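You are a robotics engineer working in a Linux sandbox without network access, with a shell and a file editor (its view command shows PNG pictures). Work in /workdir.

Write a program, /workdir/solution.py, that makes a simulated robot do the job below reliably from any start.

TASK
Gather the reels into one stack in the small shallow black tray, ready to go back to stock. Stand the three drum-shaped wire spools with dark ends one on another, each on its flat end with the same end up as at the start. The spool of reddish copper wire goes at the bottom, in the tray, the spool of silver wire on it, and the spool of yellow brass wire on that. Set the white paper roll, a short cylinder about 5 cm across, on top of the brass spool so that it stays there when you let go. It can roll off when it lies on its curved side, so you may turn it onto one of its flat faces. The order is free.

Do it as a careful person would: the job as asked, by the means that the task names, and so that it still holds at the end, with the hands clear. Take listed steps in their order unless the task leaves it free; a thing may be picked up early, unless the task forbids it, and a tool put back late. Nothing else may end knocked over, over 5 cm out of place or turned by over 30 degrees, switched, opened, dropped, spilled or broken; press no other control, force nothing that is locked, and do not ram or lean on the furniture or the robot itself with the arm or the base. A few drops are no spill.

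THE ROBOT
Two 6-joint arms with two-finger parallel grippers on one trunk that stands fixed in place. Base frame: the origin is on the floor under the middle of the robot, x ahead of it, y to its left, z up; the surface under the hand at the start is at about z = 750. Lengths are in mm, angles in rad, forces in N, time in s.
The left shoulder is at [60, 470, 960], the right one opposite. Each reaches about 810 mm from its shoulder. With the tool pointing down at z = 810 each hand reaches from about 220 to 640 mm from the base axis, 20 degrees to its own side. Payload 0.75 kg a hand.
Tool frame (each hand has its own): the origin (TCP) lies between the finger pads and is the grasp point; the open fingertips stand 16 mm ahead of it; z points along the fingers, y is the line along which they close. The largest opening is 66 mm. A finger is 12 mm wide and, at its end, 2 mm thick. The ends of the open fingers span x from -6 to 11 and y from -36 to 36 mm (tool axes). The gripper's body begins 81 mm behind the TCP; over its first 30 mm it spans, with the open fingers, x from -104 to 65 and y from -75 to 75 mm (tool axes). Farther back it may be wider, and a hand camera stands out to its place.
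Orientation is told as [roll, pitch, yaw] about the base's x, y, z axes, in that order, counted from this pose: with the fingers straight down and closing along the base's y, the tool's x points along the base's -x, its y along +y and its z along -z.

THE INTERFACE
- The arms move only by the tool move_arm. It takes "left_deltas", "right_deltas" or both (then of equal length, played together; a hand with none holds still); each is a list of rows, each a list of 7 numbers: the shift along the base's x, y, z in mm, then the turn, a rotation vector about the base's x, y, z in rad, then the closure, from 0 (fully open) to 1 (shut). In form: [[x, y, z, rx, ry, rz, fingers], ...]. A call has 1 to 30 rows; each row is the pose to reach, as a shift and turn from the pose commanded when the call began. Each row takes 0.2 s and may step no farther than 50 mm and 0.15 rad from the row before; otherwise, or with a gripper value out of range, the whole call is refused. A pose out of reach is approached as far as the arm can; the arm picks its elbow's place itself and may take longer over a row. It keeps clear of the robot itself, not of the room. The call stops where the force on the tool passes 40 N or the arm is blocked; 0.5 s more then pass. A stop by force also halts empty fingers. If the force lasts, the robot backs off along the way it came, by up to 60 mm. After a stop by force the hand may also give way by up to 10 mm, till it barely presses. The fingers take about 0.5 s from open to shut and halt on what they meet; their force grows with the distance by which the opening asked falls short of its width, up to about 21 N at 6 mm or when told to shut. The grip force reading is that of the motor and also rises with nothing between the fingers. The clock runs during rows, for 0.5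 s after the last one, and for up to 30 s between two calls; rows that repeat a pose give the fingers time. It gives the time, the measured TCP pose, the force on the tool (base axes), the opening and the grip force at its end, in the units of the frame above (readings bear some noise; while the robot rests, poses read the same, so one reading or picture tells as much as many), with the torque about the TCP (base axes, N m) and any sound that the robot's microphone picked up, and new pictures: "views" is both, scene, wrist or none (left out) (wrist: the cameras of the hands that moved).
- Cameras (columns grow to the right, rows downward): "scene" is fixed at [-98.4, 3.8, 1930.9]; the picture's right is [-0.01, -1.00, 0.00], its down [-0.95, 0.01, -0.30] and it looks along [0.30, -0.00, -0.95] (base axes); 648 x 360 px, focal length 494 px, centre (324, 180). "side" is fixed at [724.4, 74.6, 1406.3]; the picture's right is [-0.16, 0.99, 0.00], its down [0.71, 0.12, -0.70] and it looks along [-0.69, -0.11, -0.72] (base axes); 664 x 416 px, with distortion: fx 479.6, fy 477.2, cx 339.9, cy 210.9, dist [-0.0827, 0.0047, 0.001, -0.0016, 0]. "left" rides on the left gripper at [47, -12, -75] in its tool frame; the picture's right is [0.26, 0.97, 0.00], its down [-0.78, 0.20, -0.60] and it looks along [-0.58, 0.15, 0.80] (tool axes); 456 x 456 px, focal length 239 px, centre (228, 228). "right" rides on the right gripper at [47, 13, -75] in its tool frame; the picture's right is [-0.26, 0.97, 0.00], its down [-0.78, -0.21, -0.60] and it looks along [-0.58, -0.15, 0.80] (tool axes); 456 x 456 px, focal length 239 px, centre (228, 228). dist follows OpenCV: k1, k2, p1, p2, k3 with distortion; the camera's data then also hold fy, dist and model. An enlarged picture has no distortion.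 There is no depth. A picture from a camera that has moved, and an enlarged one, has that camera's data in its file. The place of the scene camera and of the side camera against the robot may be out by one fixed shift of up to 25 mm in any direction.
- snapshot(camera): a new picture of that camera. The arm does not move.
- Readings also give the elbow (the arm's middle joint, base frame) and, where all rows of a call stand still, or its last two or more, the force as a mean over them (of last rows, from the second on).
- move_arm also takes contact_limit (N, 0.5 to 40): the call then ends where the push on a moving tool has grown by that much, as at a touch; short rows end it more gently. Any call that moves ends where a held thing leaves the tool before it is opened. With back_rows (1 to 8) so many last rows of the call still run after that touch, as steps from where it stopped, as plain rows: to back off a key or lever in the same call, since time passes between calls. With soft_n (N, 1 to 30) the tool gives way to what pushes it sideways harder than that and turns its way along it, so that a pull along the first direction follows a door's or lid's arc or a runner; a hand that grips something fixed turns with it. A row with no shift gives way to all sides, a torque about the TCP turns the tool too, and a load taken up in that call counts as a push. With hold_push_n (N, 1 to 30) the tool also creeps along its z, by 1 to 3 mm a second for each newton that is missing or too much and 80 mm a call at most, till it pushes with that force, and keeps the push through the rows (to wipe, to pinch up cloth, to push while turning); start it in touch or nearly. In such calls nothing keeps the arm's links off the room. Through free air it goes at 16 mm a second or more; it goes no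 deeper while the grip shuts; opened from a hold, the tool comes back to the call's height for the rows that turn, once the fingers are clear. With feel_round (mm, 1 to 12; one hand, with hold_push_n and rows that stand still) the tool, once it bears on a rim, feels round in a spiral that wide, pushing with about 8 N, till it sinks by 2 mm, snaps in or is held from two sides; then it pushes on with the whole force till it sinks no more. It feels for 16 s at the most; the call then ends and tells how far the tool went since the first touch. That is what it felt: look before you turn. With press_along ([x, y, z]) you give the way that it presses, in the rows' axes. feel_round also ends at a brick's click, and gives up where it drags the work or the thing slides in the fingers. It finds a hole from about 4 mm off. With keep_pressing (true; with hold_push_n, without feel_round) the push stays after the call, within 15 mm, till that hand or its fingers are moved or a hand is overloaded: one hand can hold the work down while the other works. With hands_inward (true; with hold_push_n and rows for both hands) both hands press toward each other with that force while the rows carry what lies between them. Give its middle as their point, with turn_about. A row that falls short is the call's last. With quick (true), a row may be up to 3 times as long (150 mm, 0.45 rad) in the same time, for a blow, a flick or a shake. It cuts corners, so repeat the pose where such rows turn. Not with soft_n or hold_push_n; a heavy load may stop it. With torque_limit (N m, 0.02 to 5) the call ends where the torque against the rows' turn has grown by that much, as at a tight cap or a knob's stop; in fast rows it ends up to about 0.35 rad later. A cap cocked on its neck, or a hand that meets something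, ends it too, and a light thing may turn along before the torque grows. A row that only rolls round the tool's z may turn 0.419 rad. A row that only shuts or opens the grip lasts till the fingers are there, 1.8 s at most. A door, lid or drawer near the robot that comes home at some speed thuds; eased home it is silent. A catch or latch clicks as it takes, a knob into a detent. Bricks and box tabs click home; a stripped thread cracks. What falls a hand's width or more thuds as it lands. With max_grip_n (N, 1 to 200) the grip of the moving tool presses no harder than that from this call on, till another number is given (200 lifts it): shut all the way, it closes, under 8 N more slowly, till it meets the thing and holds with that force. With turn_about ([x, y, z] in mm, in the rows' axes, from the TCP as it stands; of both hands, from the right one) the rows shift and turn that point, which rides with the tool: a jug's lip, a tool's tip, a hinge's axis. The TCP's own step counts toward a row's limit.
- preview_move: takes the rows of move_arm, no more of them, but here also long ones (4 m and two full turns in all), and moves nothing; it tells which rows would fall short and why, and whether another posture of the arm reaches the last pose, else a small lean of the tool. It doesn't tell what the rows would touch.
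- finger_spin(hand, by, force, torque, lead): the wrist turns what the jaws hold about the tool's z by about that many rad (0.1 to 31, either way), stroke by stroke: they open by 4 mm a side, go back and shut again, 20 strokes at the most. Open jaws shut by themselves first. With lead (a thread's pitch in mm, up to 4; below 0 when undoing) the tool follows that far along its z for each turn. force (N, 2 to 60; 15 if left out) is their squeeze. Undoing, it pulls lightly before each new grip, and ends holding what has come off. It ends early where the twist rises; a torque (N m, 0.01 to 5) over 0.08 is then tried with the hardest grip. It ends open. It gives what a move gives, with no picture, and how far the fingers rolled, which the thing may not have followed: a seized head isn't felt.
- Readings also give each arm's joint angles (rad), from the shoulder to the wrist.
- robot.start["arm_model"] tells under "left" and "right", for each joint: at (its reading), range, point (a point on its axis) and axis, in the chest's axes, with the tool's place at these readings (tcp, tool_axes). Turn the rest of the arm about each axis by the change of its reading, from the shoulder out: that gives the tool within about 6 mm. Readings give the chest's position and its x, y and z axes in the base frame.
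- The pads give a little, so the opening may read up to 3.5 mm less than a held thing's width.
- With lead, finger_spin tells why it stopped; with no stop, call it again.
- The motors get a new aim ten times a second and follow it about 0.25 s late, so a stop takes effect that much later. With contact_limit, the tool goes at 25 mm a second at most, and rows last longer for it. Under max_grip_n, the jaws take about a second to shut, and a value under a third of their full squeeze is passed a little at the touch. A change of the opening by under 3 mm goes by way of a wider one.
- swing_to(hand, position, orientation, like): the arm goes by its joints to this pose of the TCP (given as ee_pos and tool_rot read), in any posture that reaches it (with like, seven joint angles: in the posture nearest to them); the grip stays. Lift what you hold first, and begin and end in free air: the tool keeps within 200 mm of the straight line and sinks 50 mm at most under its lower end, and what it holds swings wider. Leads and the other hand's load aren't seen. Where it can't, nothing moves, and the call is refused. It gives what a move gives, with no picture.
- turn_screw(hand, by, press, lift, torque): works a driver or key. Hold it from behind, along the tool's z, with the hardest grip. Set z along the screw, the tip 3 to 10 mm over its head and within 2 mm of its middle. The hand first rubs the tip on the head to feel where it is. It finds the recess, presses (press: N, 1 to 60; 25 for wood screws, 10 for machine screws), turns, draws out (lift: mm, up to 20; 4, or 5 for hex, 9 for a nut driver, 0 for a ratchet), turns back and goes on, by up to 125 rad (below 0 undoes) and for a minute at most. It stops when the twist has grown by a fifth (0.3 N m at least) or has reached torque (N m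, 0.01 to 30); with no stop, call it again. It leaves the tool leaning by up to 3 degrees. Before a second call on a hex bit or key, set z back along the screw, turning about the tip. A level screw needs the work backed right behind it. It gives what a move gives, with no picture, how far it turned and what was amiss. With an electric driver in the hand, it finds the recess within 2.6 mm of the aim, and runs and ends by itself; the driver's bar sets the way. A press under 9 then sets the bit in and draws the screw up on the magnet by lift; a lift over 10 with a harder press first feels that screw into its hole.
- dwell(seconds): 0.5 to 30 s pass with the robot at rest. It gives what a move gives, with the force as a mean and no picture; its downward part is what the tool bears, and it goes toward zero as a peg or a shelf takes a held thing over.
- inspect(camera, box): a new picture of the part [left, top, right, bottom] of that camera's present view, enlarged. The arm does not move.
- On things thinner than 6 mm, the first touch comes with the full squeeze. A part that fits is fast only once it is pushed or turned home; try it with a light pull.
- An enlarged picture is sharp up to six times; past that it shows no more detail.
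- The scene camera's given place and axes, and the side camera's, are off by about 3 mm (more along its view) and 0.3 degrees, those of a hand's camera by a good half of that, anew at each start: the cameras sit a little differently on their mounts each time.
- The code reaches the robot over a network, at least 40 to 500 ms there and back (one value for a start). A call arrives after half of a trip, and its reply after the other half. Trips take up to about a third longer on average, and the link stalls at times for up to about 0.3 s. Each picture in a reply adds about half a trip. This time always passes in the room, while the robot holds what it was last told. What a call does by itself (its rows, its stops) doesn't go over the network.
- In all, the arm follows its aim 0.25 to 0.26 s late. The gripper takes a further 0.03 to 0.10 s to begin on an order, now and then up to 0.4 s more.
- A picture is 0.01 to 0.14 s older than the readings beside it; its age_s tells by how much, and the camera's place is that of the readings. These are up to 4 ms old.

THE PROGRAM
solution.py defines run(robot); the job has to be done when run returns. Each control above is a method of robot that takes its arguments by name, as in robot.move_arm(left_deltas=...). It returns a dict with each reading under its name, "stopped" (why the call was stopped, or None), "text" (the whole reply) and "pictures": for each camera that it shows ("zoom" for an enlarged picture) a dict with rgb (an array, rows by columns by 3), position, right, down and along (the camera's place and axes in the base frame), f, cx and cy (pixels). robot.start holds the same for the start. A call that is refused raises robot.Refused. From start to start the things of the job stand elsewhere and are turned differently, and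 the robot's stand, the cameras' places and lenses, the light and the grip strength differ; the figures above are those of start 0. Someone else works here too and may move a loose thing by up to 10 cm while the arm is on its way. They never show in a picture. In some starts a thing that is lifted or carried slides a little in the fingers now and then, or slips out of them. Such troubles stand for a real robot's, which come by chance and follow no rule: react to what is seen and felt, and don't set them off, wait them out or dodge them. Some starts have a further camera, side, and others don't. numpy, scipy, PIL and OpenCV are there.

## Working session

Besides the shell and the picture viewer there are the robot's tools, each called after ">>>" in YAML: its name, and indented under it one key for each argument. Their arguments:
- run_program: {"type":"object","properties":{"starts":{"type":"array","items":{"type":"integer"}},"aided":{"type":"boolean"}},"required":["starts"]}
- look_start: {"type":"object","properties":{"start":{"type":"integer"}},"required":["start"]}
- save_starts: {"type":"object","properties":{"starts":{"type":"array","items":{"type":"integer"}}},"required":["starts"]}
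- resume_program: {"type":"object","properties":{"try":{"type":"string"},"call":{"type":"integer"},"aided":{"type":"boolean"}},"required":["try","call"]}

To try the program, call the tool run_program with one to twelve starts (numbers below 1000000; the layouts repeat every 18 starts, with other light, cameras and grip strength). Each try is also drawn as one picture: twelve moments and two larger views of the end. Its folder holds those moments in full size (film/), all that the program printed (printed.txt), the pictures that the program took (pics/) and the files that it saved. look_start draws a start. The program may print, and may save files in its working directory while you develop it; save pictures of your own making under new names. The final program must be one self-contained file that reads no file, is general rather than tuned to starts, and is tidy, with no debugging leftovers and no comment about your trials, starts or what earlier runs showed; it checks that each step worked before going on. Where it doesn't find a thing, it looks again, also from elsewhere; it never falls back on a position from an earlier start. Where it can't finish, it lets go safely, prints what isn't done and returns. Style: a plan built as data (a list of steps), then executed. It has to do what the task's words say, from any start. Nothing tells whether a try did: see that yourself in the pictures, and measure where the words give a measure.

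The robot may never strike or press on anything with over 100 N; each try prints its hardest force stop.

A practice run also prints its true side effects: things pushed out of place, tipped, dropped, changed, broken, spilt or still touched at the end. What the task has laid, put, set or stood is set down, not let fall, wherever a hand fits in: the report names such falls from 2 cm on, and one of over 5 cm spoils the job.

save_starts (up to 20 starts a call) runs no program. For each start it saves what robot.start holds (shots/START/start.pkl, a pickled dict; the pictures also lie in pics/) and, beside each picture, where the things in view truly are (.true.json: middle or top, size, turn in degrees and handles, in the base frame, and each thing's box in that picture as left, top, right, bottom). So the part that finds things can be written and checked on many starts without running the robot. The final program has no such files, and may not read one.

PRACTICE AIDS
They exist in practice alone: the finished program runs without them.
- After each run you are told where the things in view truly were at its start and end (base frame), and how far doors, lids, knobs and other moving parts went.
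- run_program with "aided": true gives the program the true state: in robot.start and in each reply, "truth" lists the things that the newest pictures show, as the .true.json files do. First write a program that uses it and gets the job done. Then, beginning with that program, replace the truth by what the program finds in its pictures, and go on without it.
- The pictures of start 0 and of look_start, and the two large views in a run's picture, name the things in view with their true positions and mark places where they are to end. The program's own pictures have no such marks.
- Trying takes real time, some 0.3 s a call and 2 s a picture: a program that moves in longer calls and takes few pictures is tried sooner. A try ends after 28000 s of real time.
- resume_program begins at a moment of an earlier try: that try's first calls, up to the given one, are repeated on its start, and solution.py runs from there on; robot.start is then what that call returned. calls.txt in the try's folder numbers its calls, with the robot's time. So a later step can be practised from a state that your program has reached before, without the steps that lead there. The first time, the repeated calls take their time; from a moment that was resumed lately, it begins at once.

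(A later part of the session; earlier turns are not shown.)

View /workdir/view/scenes0.png

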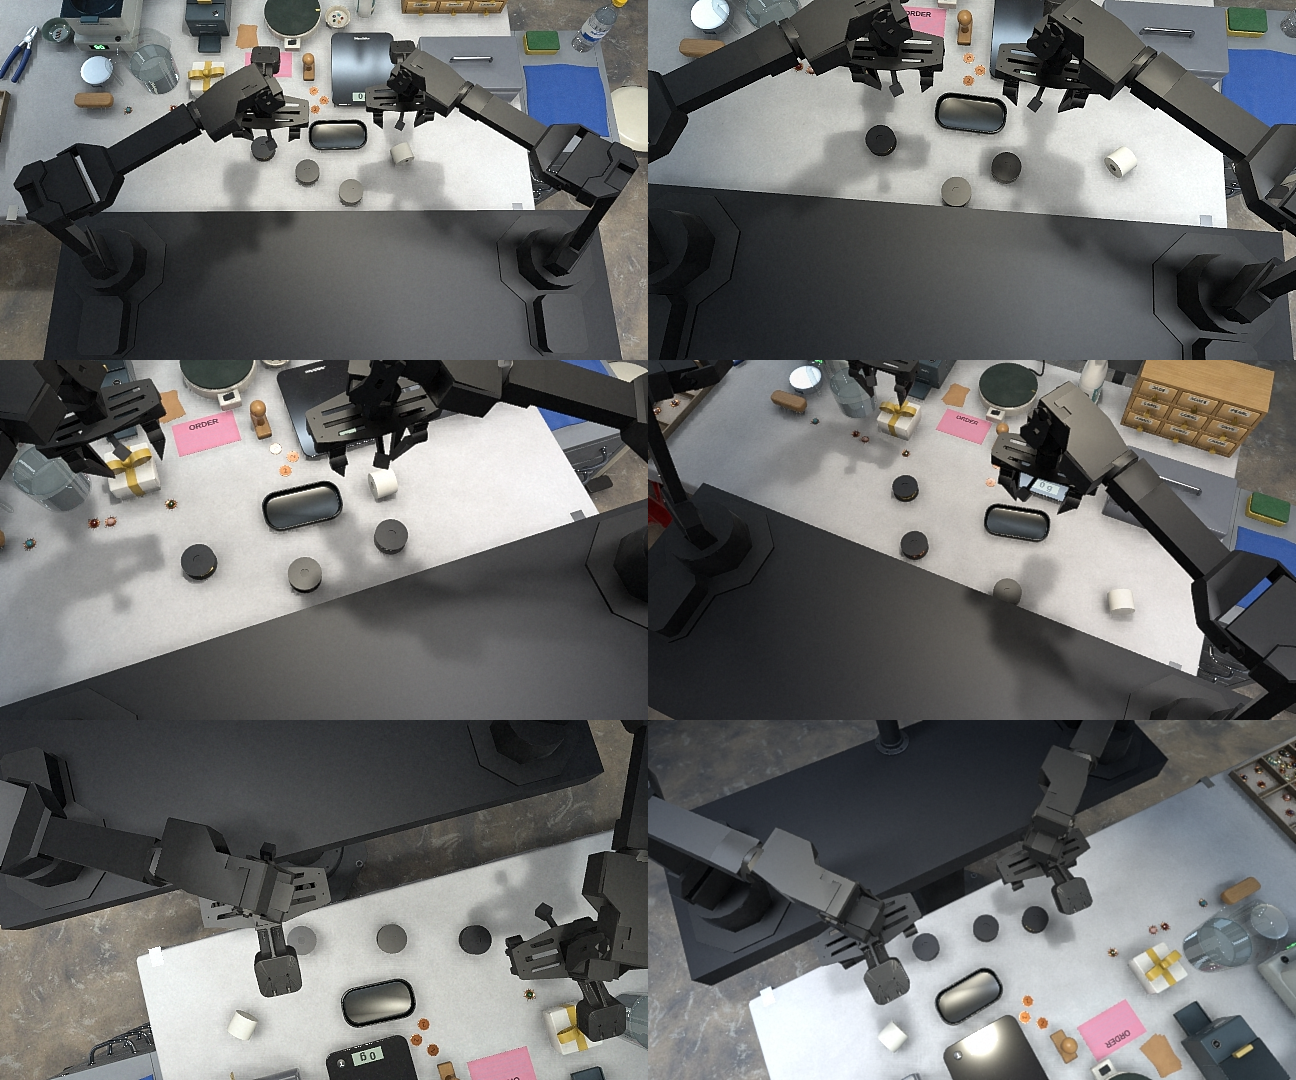

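View /workdir/view/scenes1.png

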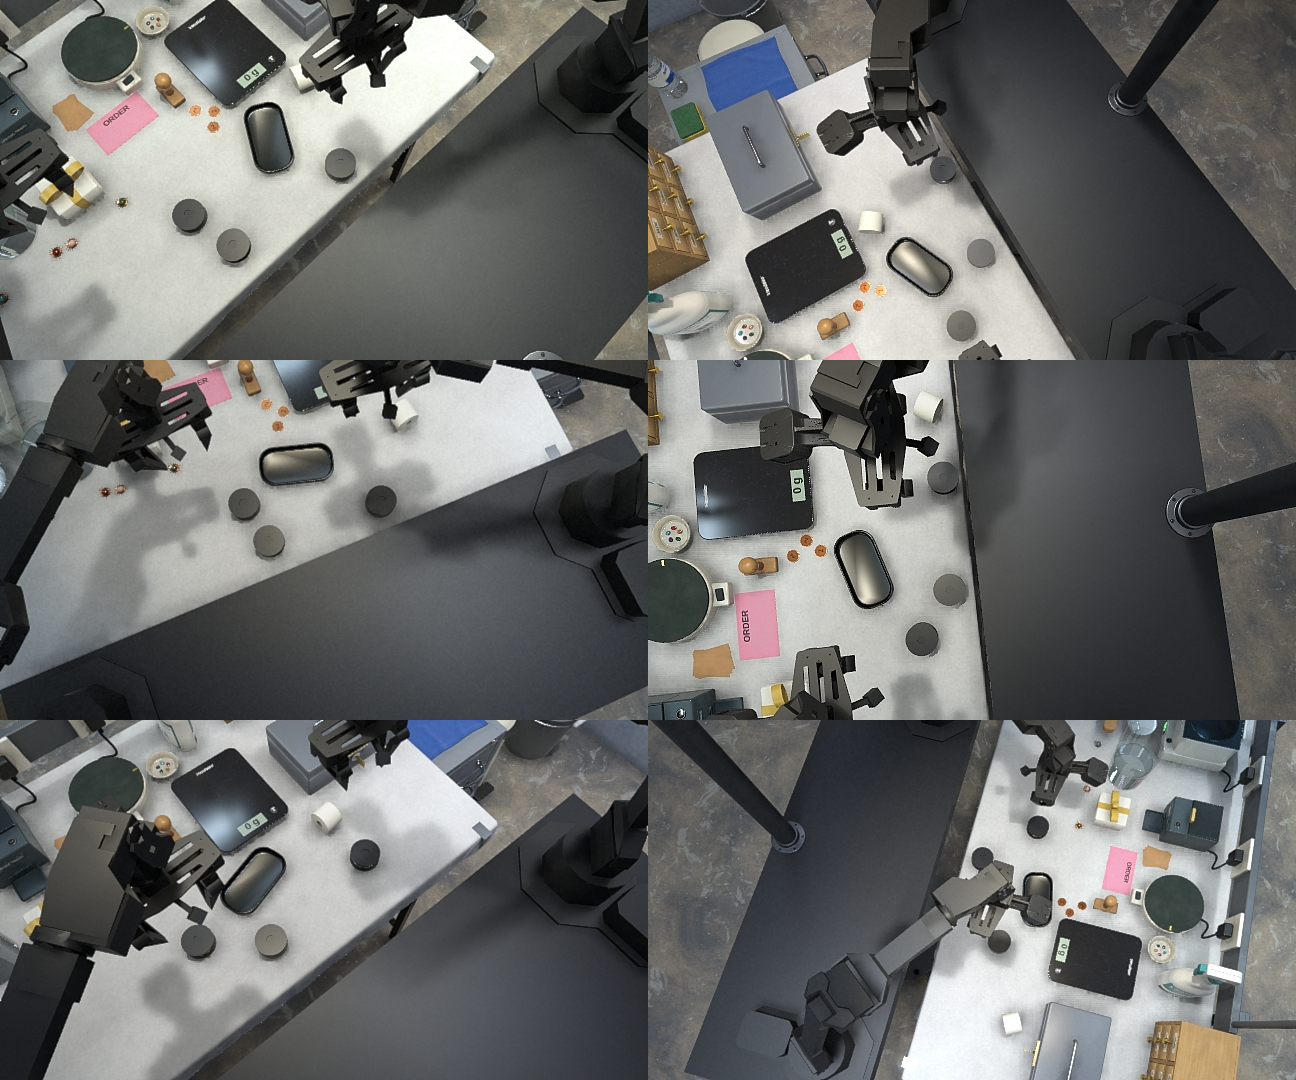

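View /workdir/view/scenes2.png

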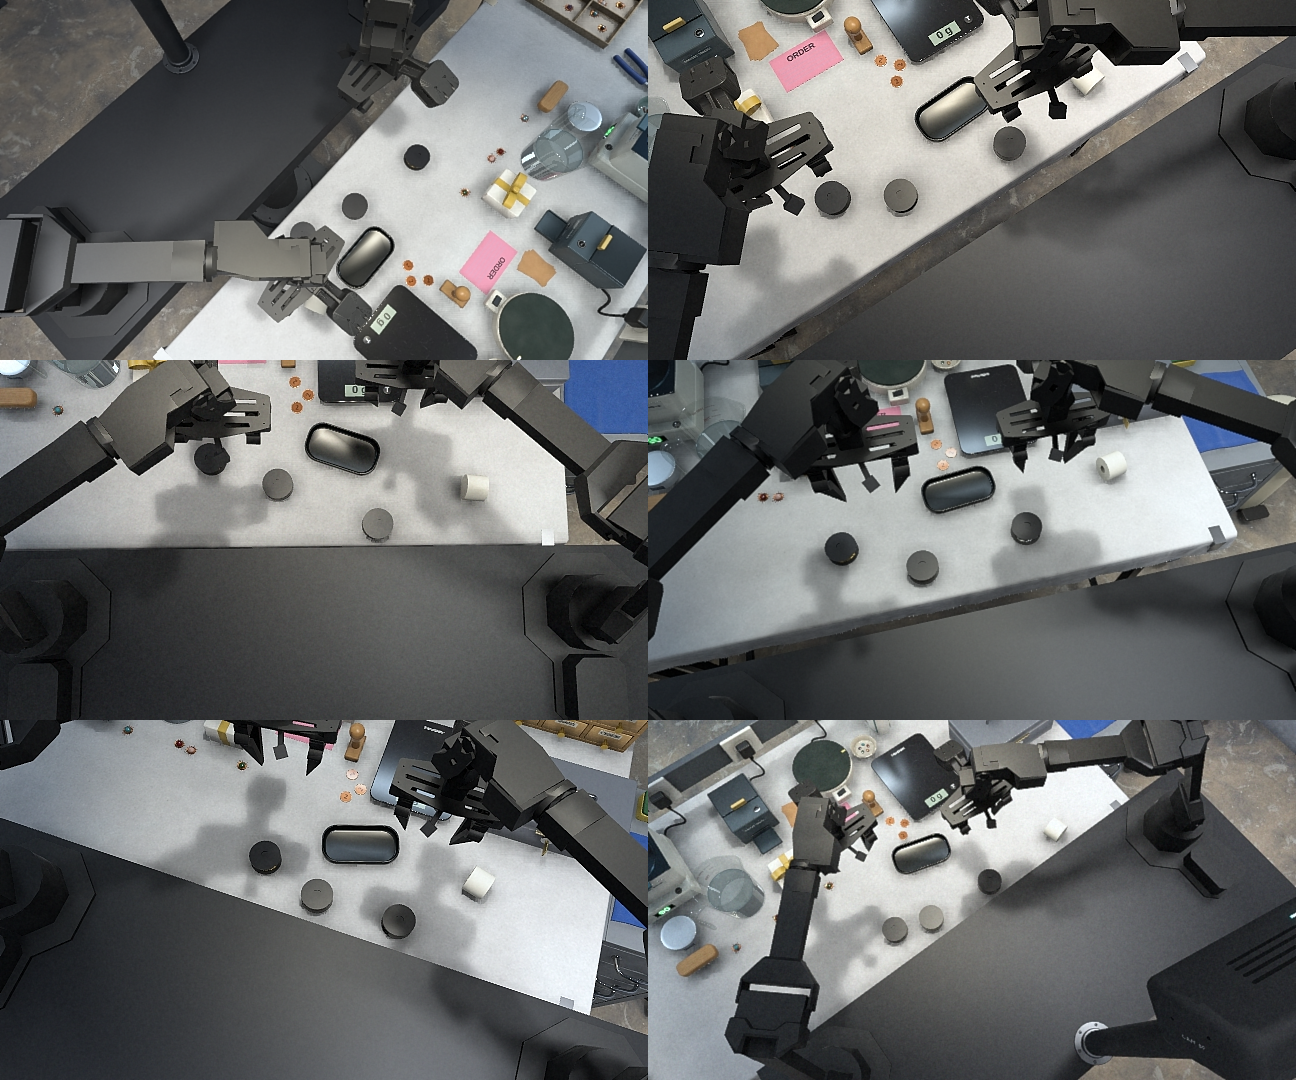

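```bash
cd /workdir; python3 -c "
from PIL import Image
im=Image.new('RGB',(664*2,416*3))
for i in range(6):
    im.paste(Image.open(f'shots/{i}/pics/000_side.png'),((i%2)*664,(i//2)*416))
im.save(f'view/sides.png')
im=Image.new('RGB',(456*3,456*2))
for i in range(3):
    im.paste(Image.open(f'shots/{i+1}/pics/000_left.png'),(i*456,0))
    im.paste(Image.open(f'shots/{i+1}/pics/000_right.png'),(i*456,456))
im.save(f'view/wrists.png')
"; for i in $(seq 0 17); do cat shots/$i/pics/000_side.json; echo; done
```

```text
{"position": [724.4, 74.6, 1406.3], "right": [-0.1605, 0.987, 0.0], "down": [0.7075, 0.115, -0.6973], "along": [-0.6882, -0.1119, -0.7168], "f": 479.6, "cx": 339.9, "cy": 210.9, "fy": 477.2, "dist": [-0.0827, 0.0047, 0.001, -0.0016, 0], "model": "radial", "age_s": 0.041}
{"position": [731.4, -57.8, 1452.7], "right": [-0.0209, 0.9998, 0.0], "down": [0.7455, 0.0156, -0.6663], "along": [-0.6661, -0.0139, -0.7457], "f": 476.2, "cx": 339.9, "cy": 210.9, "fy": 473.9, "dist": [-0.0827, 0.0047, 0.001, -0.0016, 0], "model": "radial", "age_s": 0.109}
{"position": [752.6, -61.9, 1390.1], "right": [0.2782, 0.9605, 0.0], "down": [0.6828, -0.1977, -0.7033], "along": [-0.6756, 0.1956, -0.7109], "f": 492.2, "cx": 339.9, "cy": 210.9, "fy": 489.8, "dist": [-0.0827, 0.0047, 0.001, -0.0016, 0], "model": "radial", "age_s": 0.041}
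{"position": [1009.8, -397.5, 1689.8], "right": [0.4861, 0.8739, 0.0], "down": [0.5986, -0.3329, -0.7286], "along": [-0.6367, 0.3541, -0.685], "f": 528.5, "cx": 339.9, "cy": 210.9, "fy": 525.9, "dist": [-0.0827, 0.0047, 0.001, -0.0016, 0], "model": "radial", "age_s": 0.04}
{"position": [1054.0, 528.3, 1633.4], "right": [-0.5778, 0.8162, 0.0], "down": [0.5327, 0.3771, -0.7577], "along": [-0.6184, -0.4378, -0.6527], "f": 528.5, "cx": 339.9, "cy": 210.9, "fy": 525.9, "dist": [-0.0827, 0.0047, 0.001, -0.0016, 0], "model": "radial", "age_s": 0.048}
{"position": [774.2, 439.0, 1751.6], "right": [-0.7213, 0.6926, 0.0], "down": [0.5357, 0.5579, -0.6338], "along": [-0.439, -0.4572, -0.7735], "f": 528.5, "cx": 339.9, "cy": 210.9, "fy": 525.9, "dist": [-0.0827, 0.0047, 0.001, -0.0016, 0], "model": "radial", "age_s": 0.096}
{"position": [876.0, -129.3, 1350.5], "right": [0.4664, 0.8846, 0.0], "down": [0.5684, -0.2997, -0.7662], "along": [-0.6778, 0.3574, -0.6426], "f": 463.4, "cx": 339.9, "cy": 210.9, "fy": 461.1, "dist": [-0.0827, 0.0047, 0.001, -0.0016, 0], "model": "radial", "age_s": 0.082}
{"position": [1082.7, 44.3, 1637.2], "right": [0.0847, 0.9964, 0.0], "down": [0.6657, -0.0566, -0.744], "along": [-0.7414, 0.063, -0.6681], "f": 528.5, "cx": 339.9, "cy": 210.9, "fy": 525.9, "dist": [-0.0827, 0.0047, 0.001, -0.0016, 0], "model": "radial", "age_s": 0.049}
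{"position": [729.0, 4.1, 1436.8], "right": [-0.1235, 0.9924, 0.0], "down": [0.7312, 0.091, -0.6761], "along": [-0.6709, -0.0835, -0.7368], "f": 481.5, "cx": 339.9, "cy": 210.9, "fy": 479.2, "dist": [-0.0827, 0.0047, 0.001, -0.0016, 0], "model": "radial", "age_s": 0.017}
{"position": [1140.4, 101.4, 1466.4], "right": [-0.1373, 0.9905, 0.0], "down": [0.5371, 0.0744, -0.8402], "along": [-0.8323, -0.1154, -0.5422], "f": 528.5, "cx": 339.9, "cy": 210.9, "fy": 525.9, "dist": [-0.0827, 0.0047, 0.001, -0.0016, 0], "model": "radial", "age_s": 0.114}
{"position": [771.3, -375.1, 1343.0], "right": [0.5696, 0.8219, 0.0], "down": [0.5373, -0.3724, -0.7567], "along": [-0.6219, 0.4311, -0.6537], "f": 460.6, "cx": 339.9, "cy": 210.9, "fy": 458.4, "dist": [-0.0827, 0.0047, 0.001, -0.0016, 0], "model": "radial", "age_s": 0.094}
{"position": [1051.1, -331.1, 1722.1], "right": [0.4157, 0.9095, 0.0], "down": [0.6636, -0.3034, -0.6838], "along": [-0.6219, 0.2843, -0.7297], "f": 528.5, "cx": 339.9, "cy": 210.9, "fy": 525.9, "dist": [-0.0827, 0.0047, 0.001, -0.0016, 0], "model": "radial", "age_s": 0.075}
{"position": [860.4, 233.3, 1306.0], "right": [-0.386, 0.9225, 0.0], "down": [0.5189, 0.2171, -0.8268], "along": [-0.7627, -0.3191, -0.5625], "f": 528.5, "cx": 339.9, "cy": 210.9, "fy": 525.9, "dist": [-0.0827, 0.0047, 0.001, -0.0016, 0], "model": "radial", "age_s": 0.049}
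{"position": [768.5, -207.7, 1434.0], "right": [0.4418, 0.8971, 0.0], "down": [0.6454, -0.3179, -0.6946], "along": [-0.6231, 0.3069, -0.7194], "f": 495.9, "cx": 339.9, "cy": 210.9, "fy": 493.5, "dist": [-0.0827, 0.0047, 0.001, -0.0016, 0], "model": "radial", "age_s": 0.12}
{"position": [768.8, -377.0, 1314.0], "right": [0.5777, 0.8163, 0.0], "down": [0.4796, -0.3394, -0.8092], "along": [-0.6605, 0.4674, -0.5876], "f": 496.2, "cx": 339.9, "cy": 210.9, "fy": 493.8, "dist": [-0.0827, 0.0047, 0.001, -0.0016, 0], "model": "radial", "age_s": 0.098}
{"position": [687.6, 428.0, 1444.2], "right": [-0.7025, 0.7117, 0.0], "down": [0.5064, 0.4999, -0.7026], "along": [-0.5, -0.4936, -0.7116], "f": 496.7, "cx": 339.9, "cy": 210.9, "fy": 494.3, "dist": [-0.0827, 0.0047, 0.001, -0.0016, 0], "model": "radial", "age_s": 0.032}
{"position": [627.0, 374.2, 1349.7], "right": [-0.686, 0.7276, 0.0], "down": [0.4612, 0.4348, -0.7734], "along": [-0.5628, -0.5305, -0.6339], "f": 528.5, "cx": 339.9, "cy": 210.9, "fy": 525.9, "dist": [-0.0827, 0.0047, 0.001, -0.0016, 0], "model": "radial", "age_s": 0.034}
{"position": [816.5, -290.1, 1780.0], "right": [0.441, 0.8975, 0.0], "down": [0.7199, -0.3537, -0.5972], "along": [-0.536, 0.2633, -0.8021], "f": 528.5, "cx": 339.9, "cy": 210.9, "fy": 525.9, "dist": [-0.0827, 0.0047, 0.001, -0.0016, 0], "model": "radial", "age_s": 0.099}
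```

View /workdir/view/sides.png

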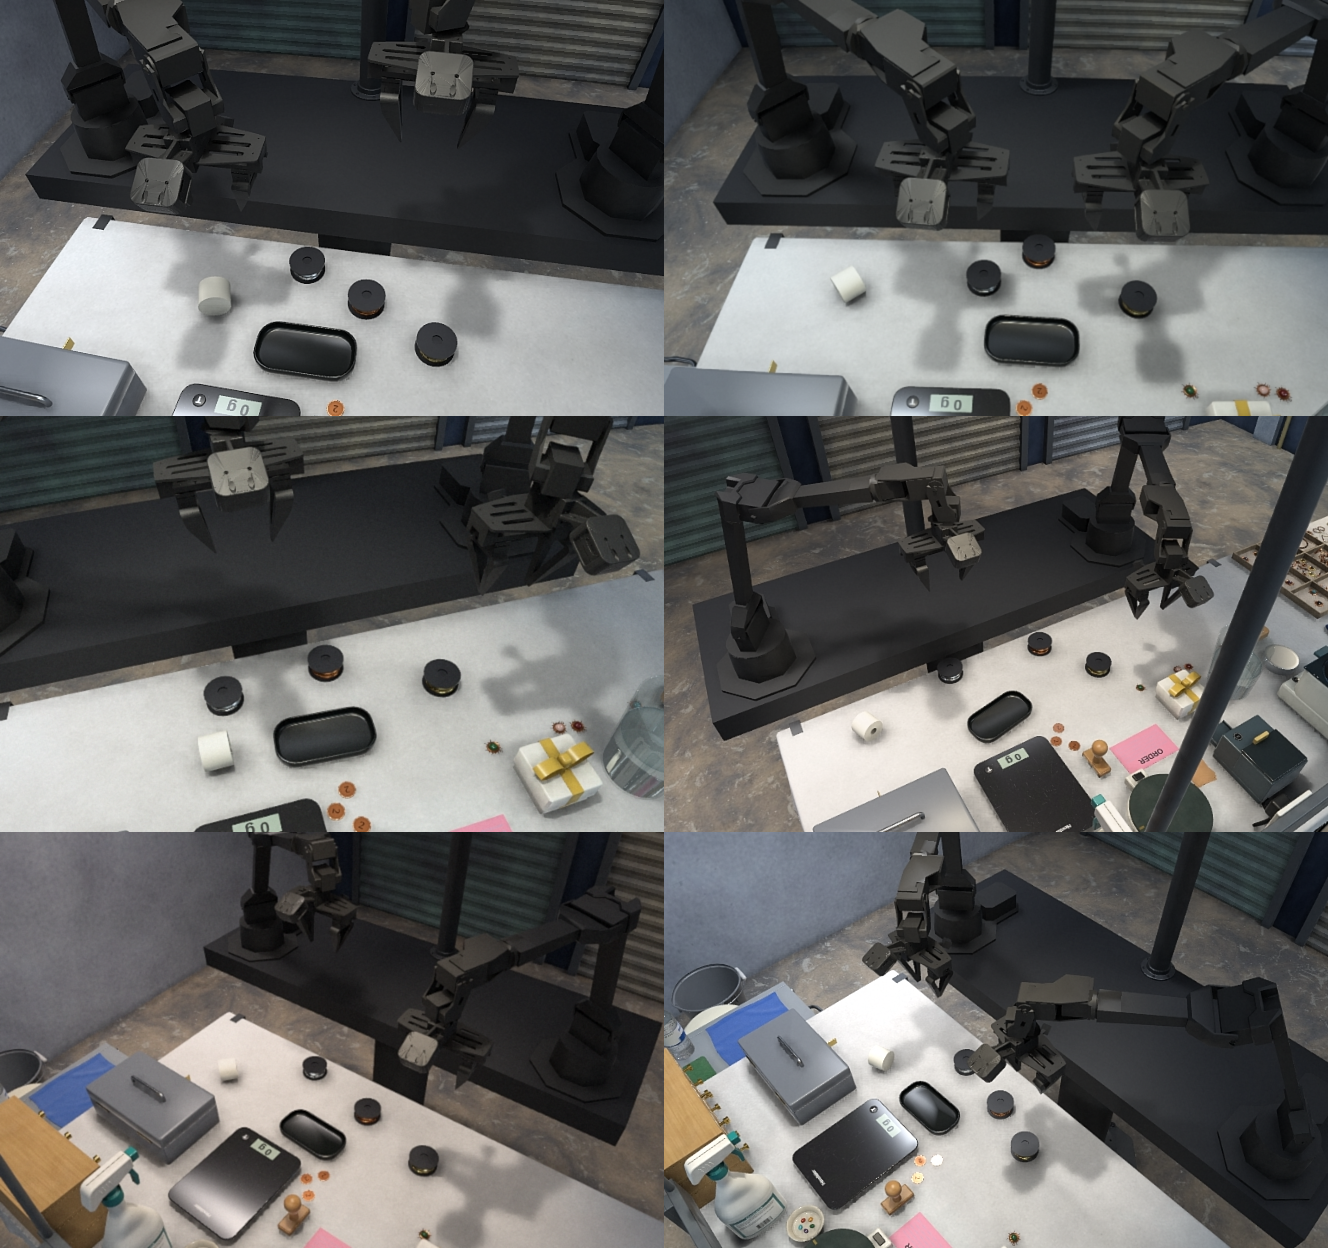

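View /workdir/view/wrists.png

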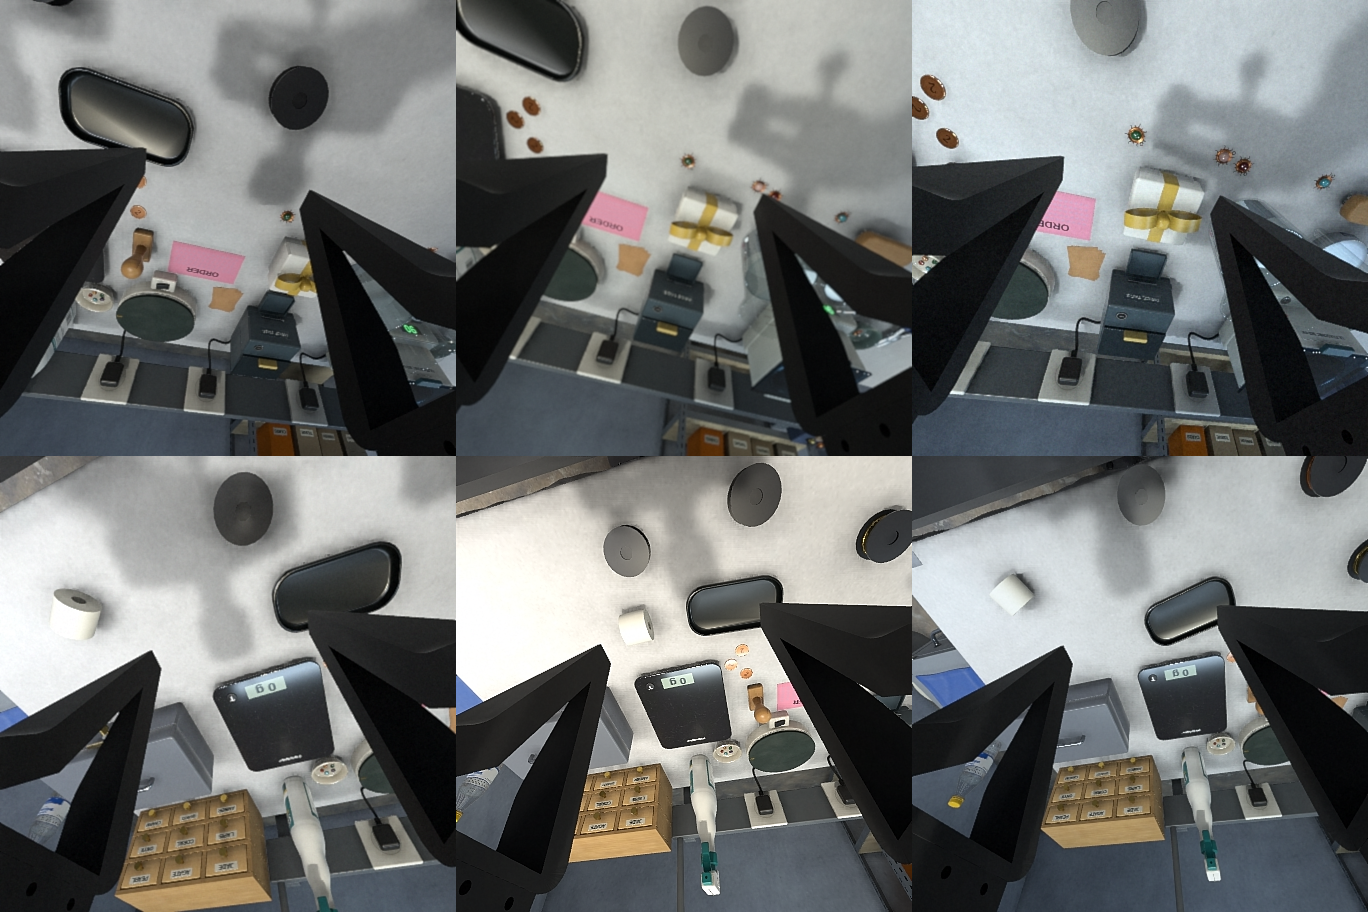

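```bash
cd /workdir; cat > dev/exp_base.py <<'E'
import numpy as np, pickle, math, time
from scipy.spatial.transform import Rotation as Rot
R0=np.diag([-1.,1.,-1.])
def tool_R(rpy): return Rot.from_euler('xyz',rpy).as_matrix()@R0
def aim(yaw,tilt):
    return Rot.from_euler('z',yaw).as_matrix()@Rot.from_euler('y',-tilt).as_matrix()@R0
class X:
    def __init__(s,robot):
        s.r=robot; s.last=robot.start; s.grip={'left':0.,'right':0.}; s.log=[]
        s.cmd={h:s.pose(h) for h in ('left','right')}
    def pose(s,h): return np.array(s.last[h+'_ee_pos'],float),tool_R(s.last[h+'_tool_rot'])
    def rec(s,tag,rep):
        s.log.append((tag,{k:v for k,v in rep.items()}))
        if 'left_ee_pos' in rep: s.last=rep
        return rep
    def go(s,h,p,R,tag='',step=35.,hold=0,rel=False,**kw):
        p0,Rc=s.cmd[h] if not rel else s.pose(h)
        d=np.array(p,float)-p0; rv=Rot.from_matrix(R@Rc.T).as_rotvec()
        n=int(max(1,math.ceil(np.linalg.norm(d)/step),math.ceil(np.linalg.norm(rv)/0.13)))
        rows=[[*(d*(i+1)/n),*(rv*(i+1)/n),s.grip[h]] for i in range(n)]
        rows+= [rows[-1]]*hold
        rep=s.r.move_arm(**{h+'_deltas':[[float(x) for x in r] for r in rows]},**kw)
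        s.cmd[h]=(s.cmd[h][0]+d,Rot.from_rotvec(rv).as_matrix()@s.cmd[h][1])
        s.rec(tag,rep)
        pm,Rm=s.pose(h)
        print(tag,h,'t',rep['time_s'],'cmd',s.cmd[h][0].round(1),'err',(pm-s.cmd[h][0]).round(1),'rot',np.degrees(Rot.from_matrix(Rm@s.cmd[h][1].T).as_rotvec()).round(1),'F',rep[h+'_force'],'gap',rep[h+'_finger_gap'],rep[h+'_grip_force'],rep['stopped'] or '')
        return rep
    def fingers(s,h,g,tag='',n=3,**kw):
        s.grip[h]=g
        rep=s.r.move_arm(**{h+'_deltas':[[0,0,0,0,0,0,g]]*n},**kw); s.rec(tag,rep)
        print(tag,h,'pos',rep[h+'_ee_pos'],'F',rep[h+'_force'],'gap',rep[h+'_finger_gap'],rep[h+'_grip_force'],rep['stopped'] or '')
        return rep
    def save(s): pickle.dump(s.log,open('log.pkl','wb'))
def thing(rep,name):
    t=rep['truth']
    if isinstance(t,dict): t=t.get('things',t)
    for x in t:
        if x['name']==name and 'centre' in x: return x
E
cat dev/exp_base.py > solution.py; cat >> solution.py <<'E'
def run(robot):
    x=X(robot)
    print(type(robot.start['truth']), str(robot.start['truth'])[:600])
    print([a for a in dir(robot) if not a.startswith('__')])
    b=np.array(thing(robot.start,'brass wire spool')['centre'])
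    h='left'
    R=aim(0,0)
    rep=x.go(h,b+[0,0,150],R,'h150',views='both'); print(rep['text']); print(rep.keys())
    rep=x.rec('z',robot.inspect(camera='left',box=[100,0,356,256])); print(rep['text']); print({k:(v if k!='rgb' else v.shape) for k,v in rep['pictures']['zoom'].items()})
    x.go(h,b+[0,0,100],R,'h100',views='wrist')
    x.go(h,b+[0,0,60],R,'h60',views='wrist')
    rep=x.rec('z',robot.inspect(camera='left',box=[0,0,456,456]));  print({k:(v if k!='rgb' else v.shape) for k,v in rep['pictures']['zoom'].items()})
    p=b+[0,0,70.]
    for ax in range(3):
        for d in [1,1,1,1,1,1,-1,-1,-1,-1,-1,-1,-1,-1,2]:
            p=p.copy(); p[ax]+=d*1.5
            x.go(h,p,R,f'step{ax}')
    for k in range(2): 
        rep=x.rec('dw',robot.dwell(seconds=1.0)); print(rep['left_ee_pos'],rep['left_force'])
    R=aim(-0.7,0.5)
    x.go(h,b+[-60,50,90],R,'tilt',views='both')
    x.go(h,b+[-30,25,55],R,'tilt2',views='both')
    rep=x.rec('z',robot.inspect(camera='left',box=[100,0,356,256]))
    t=np.array(thing(robot.start,'black tray')['centre'])
    x.go(h,t+[-40,40,90],R,'tray',views='both')
    rep=x.rec('z',robot.inspect(camera='left',box=[50,0,406,256]))
    rep=x.rec('z',robot.inspect(camera='side',box=[180,230,480,400]))
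    rep=x.rec('z',robot.inspect(camera='scene',box=[240,110,440,220]))
    rep=robot.preview_move(left_deltas=[[300,0,0,0,0,0,0],[-200,0,-80,0,0,0,0],[-300,0,-80,0,0,0,0]]); print(rep)
    x.save()
E
```

```text
(no output)
```

>>> run_program:
  starts: [0]
  aided: true

```text
start 0: the program ran to its end; ended at 49 s after 60 calls; force stops 0; side effects: none; picture: runs/002_start0/film.png
truly, at the start (base frame, mm): copper wire spool middle [294.0, 57.0, 763.0], turned 128.0 degrees; black tray top [396.0, -20.0, 754.0], turned -89.0 degrees; silver wire spool middle [242.0, -50.0, 763.0], turned -133.0 degrees; brass wire spool middle [357.0, 169.0, 763.0], turned 148.0 degrees; tag roll middle [336.0, -179.0, 775.0], turned -160.0 degrees; black tray middle [396.0, -20.0, 758.0], turned -89.0 degrees; bench scale tare button middle [499.0, -145.0, 769.0], slid to -0.0 (shut 0.0, open 2.0); coin middle [472.0, 38.0, 751.0], turned -90.0 degrees; coin middle [498.0, 15.0, 751.0], turned -20.0 degrees; cash box key middle [491.0, -359.0, 796.0], turned to 0.0 degrees (shut 0.0, open 90.0); bench scale middle [585.0, -90.0, 759.0], turned -90.0 degrees; lid of the cash box middle [562.0, -355.0, 828.0], turned to -0.0 degrees (shut 0.0, open 100.0); coin middle [526.0, 42.0, 751.0], turned 50.0 degrees; rubber stamp middle [585.0, 55.0, 789.0], turned 0.0 degrees; cash box middle [558.0, -355.0, 777.0], turned -90.0 degrees; malachite wrapped pendant middle [470.0, 265.0, 754.0], turned -90.0 degrees
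truly, at the end (base frame, mm): copper wire spool middle [294.0, 57.0, 763.0], turned 128.0 degrees; black tray top [396.0, -20.0, 754.0], turned -89.0 degrees; silver wire spool middle [242.0, -50.0, 763.0], turned -133.0 degrees; brass wire spool middle [357.0, 169.0, 763.0], turned 148.0 degrees; tag roll middle [336.0, -179.0, 775.0], turned -160.0 degrees; black tray middle [396.0, -20.0, 758.0], turned -89.0 degrees; coin middle [472.0, 38.0, 751.0], turned -90.0 degrees; coin middle [498.0, 15.0, 751.0], turned -20.0 degrees; coin middle [526.0, 42.0, 751.0], turned 50.0 degrees; bench scale tare button middle [499.0, -145.0, 769.0], slid to -0.0 (shut 0.0, open 2.0); rubber stamp middle [585.0, 55.0, 789.0], turned 0.0 degrees; bench scale middle [585.0, -90.0, 759.0], turned -90.0 degrees; malachite wrapped pendant middle [470.0, 265.0, 754.0], turned -90.0 degrees; order card middle [605.0, 165.0, 751.0], turned -90.0 degrees; turntable switch middle [659.0, 100.0, 774.0], turned to -12.0 degrees (shut -12.0, open 12.0); cash box key middle [491.0, -359.0, 796.0], turned to 0.0 degrees (shut 0.0, open 90.0)
truly, parts that move: bench scale tare button slides from 0 (shut) to 2 (open) mm: -0 at the start, -0 to -0 on the way, -0 at the end; cash box key turns from 0 (shut) to 90 (open) degrees: 0 at the start, 0 to 0 on the way, 0 at the end; lid of the cash box turns from 0 (shut) to 100 (open) degrees: -0 at the start, -0 to -0 on the way, -0 at the end; turntable switch turns from -12 (shut) to 12 (open) degrees: -12 at the start, -12 to -12 on the way, -12 at the end
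57.0 mm and 0.0 rad; no clear posture reaches the last pose from here)', 'truth': [{'name': 'copper wire spool', 'centre': [294.0, 57.0, 763.0], 'size': [60.0, 60.0, 26.0], 'yaw': 128.0, 'tilt': 0, 'foot_top_z': [750.0, 776.0]}, {'name': 'black tray', 'top': [396.0, -20.0, 754.0], 'size': [144.0, 74.0], 'yaw': -89.0}, {'name': 'silver wire spool', 'centre': [242.0, -50.0, 763.0], 'size': [60.0, 60.0, 26.0], 'yaw': -133.0, 'tilt': 0, 'foot_top_z': [750.0, 776.0]}, {'name': 'brass wire spool', 'centre': [357.0, 169.0, 763.0], 'size': [60.0, 60.0, 26.0], 'yaw': 148.0, 'tilt': 0, 'foot_top_z': [750.0, 776.0]}, {'name': 'tag roll', 'centre': [336.0, -179.0, 775.0], 'size': [40.0, 50.0, 50.0], 'yaw': -160.0, 'tilt': 0, 'foot_top_z': [750.0, 800.0]}, {'name': 'black tray', 'centre': [396.0, -20.0, 758.0], 'size': [150.0, 80.0, 16.0], 'yaw': -89.0, 'tilt': 0, 'foot_top_z': [750.0, 766.0]}, {'name': 'coin', 'centre': [472.0, 38.0, 751.0], 'size': [24.0, 24.0, 2.0], 'yaw': -90.0, 'tilt': 0, 'foot_top_z': [750.0, 752.0]}, {'name': 'coin', 'centre': [498.0, 15.0, 751.0], 'size': [24.0, 24.0, 2.0], 'yaw': -20.0, 'tilt': 0, 'foot_top_z': [750.0, 752.0]}, {'name': 'coin', 'centre': [526.0, 42.0, 751.0], 'size': [24.0, 24.0, 2.0], 'yaw': 50.0, 'tilt': 0, 'foot_top_z': [750.0, 752.0]}, {'name': 'bench scale tare button', 'centre': [499.0, -145.0, 769.0], 'handles': [[499.0, -145.0, 771.0]], 'moves': 'slides', 'axis': [0.0, 0.0, -1.0], 'now': -0.0, 'shut_open': [0.0, 2.0]}, {'name': 'rubber stamp', 'centre': [585.0, 55.0, 789.0], 'size': [62.0, 32.0, 78.0], 'yaw': 0.0, 'tilt': 0, 'foot_top_z': [750.0, 828.0], 'handles': [[585.0, 55.0, 811.0]]}, {'name': 'bench scale', 'centre': [585.0, -90.0, 759.0], 'size': [170.0, 220.0, 18.0], 'yaw': -90.0, 'tilt': 0, 'foot_top_z': [750.0, 768.0]}, {'name':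 'malachite wrapped pendant', 'centre': [470.0, 265.0, 754.0], 'size': [27.0, 27.0, 7.0], 'yaw': -90.0, 'tilt': 0, 'foot_top_z': [750.0, 757.0]}, {'name': 'order card', 'centre': [605.0, 165.0, 751.0], 'size': [127.0, 76.0, 2.0], 'yaw': -90.0, 'tilt': 0, 'foot_top_z': [750.0, 752.0]}, {'name': 'turntable switch', 'centre': [659.0, 100.0, 774.0], 'moves': 'turns', 'axis': [1.0, 0.0, 0.0], 'pivot': [659.0, 100.0, 773.0], 'now': -12.0, 'shut_open': [-12.0, 12.0]}, {'name': 'cash box key', 'centre': [491.0, -359.0, 796.0], 'handles': [[466.0, -355.0, 789.0]], 'moves': 'turns', 'axis': [1.0, 0.0, 0.0], 'pivot': [488.0, -355.0, 789.0], 'now': 0.0, 'shut_open': [0.0, 90.0]}], 'pictures': {}}
```

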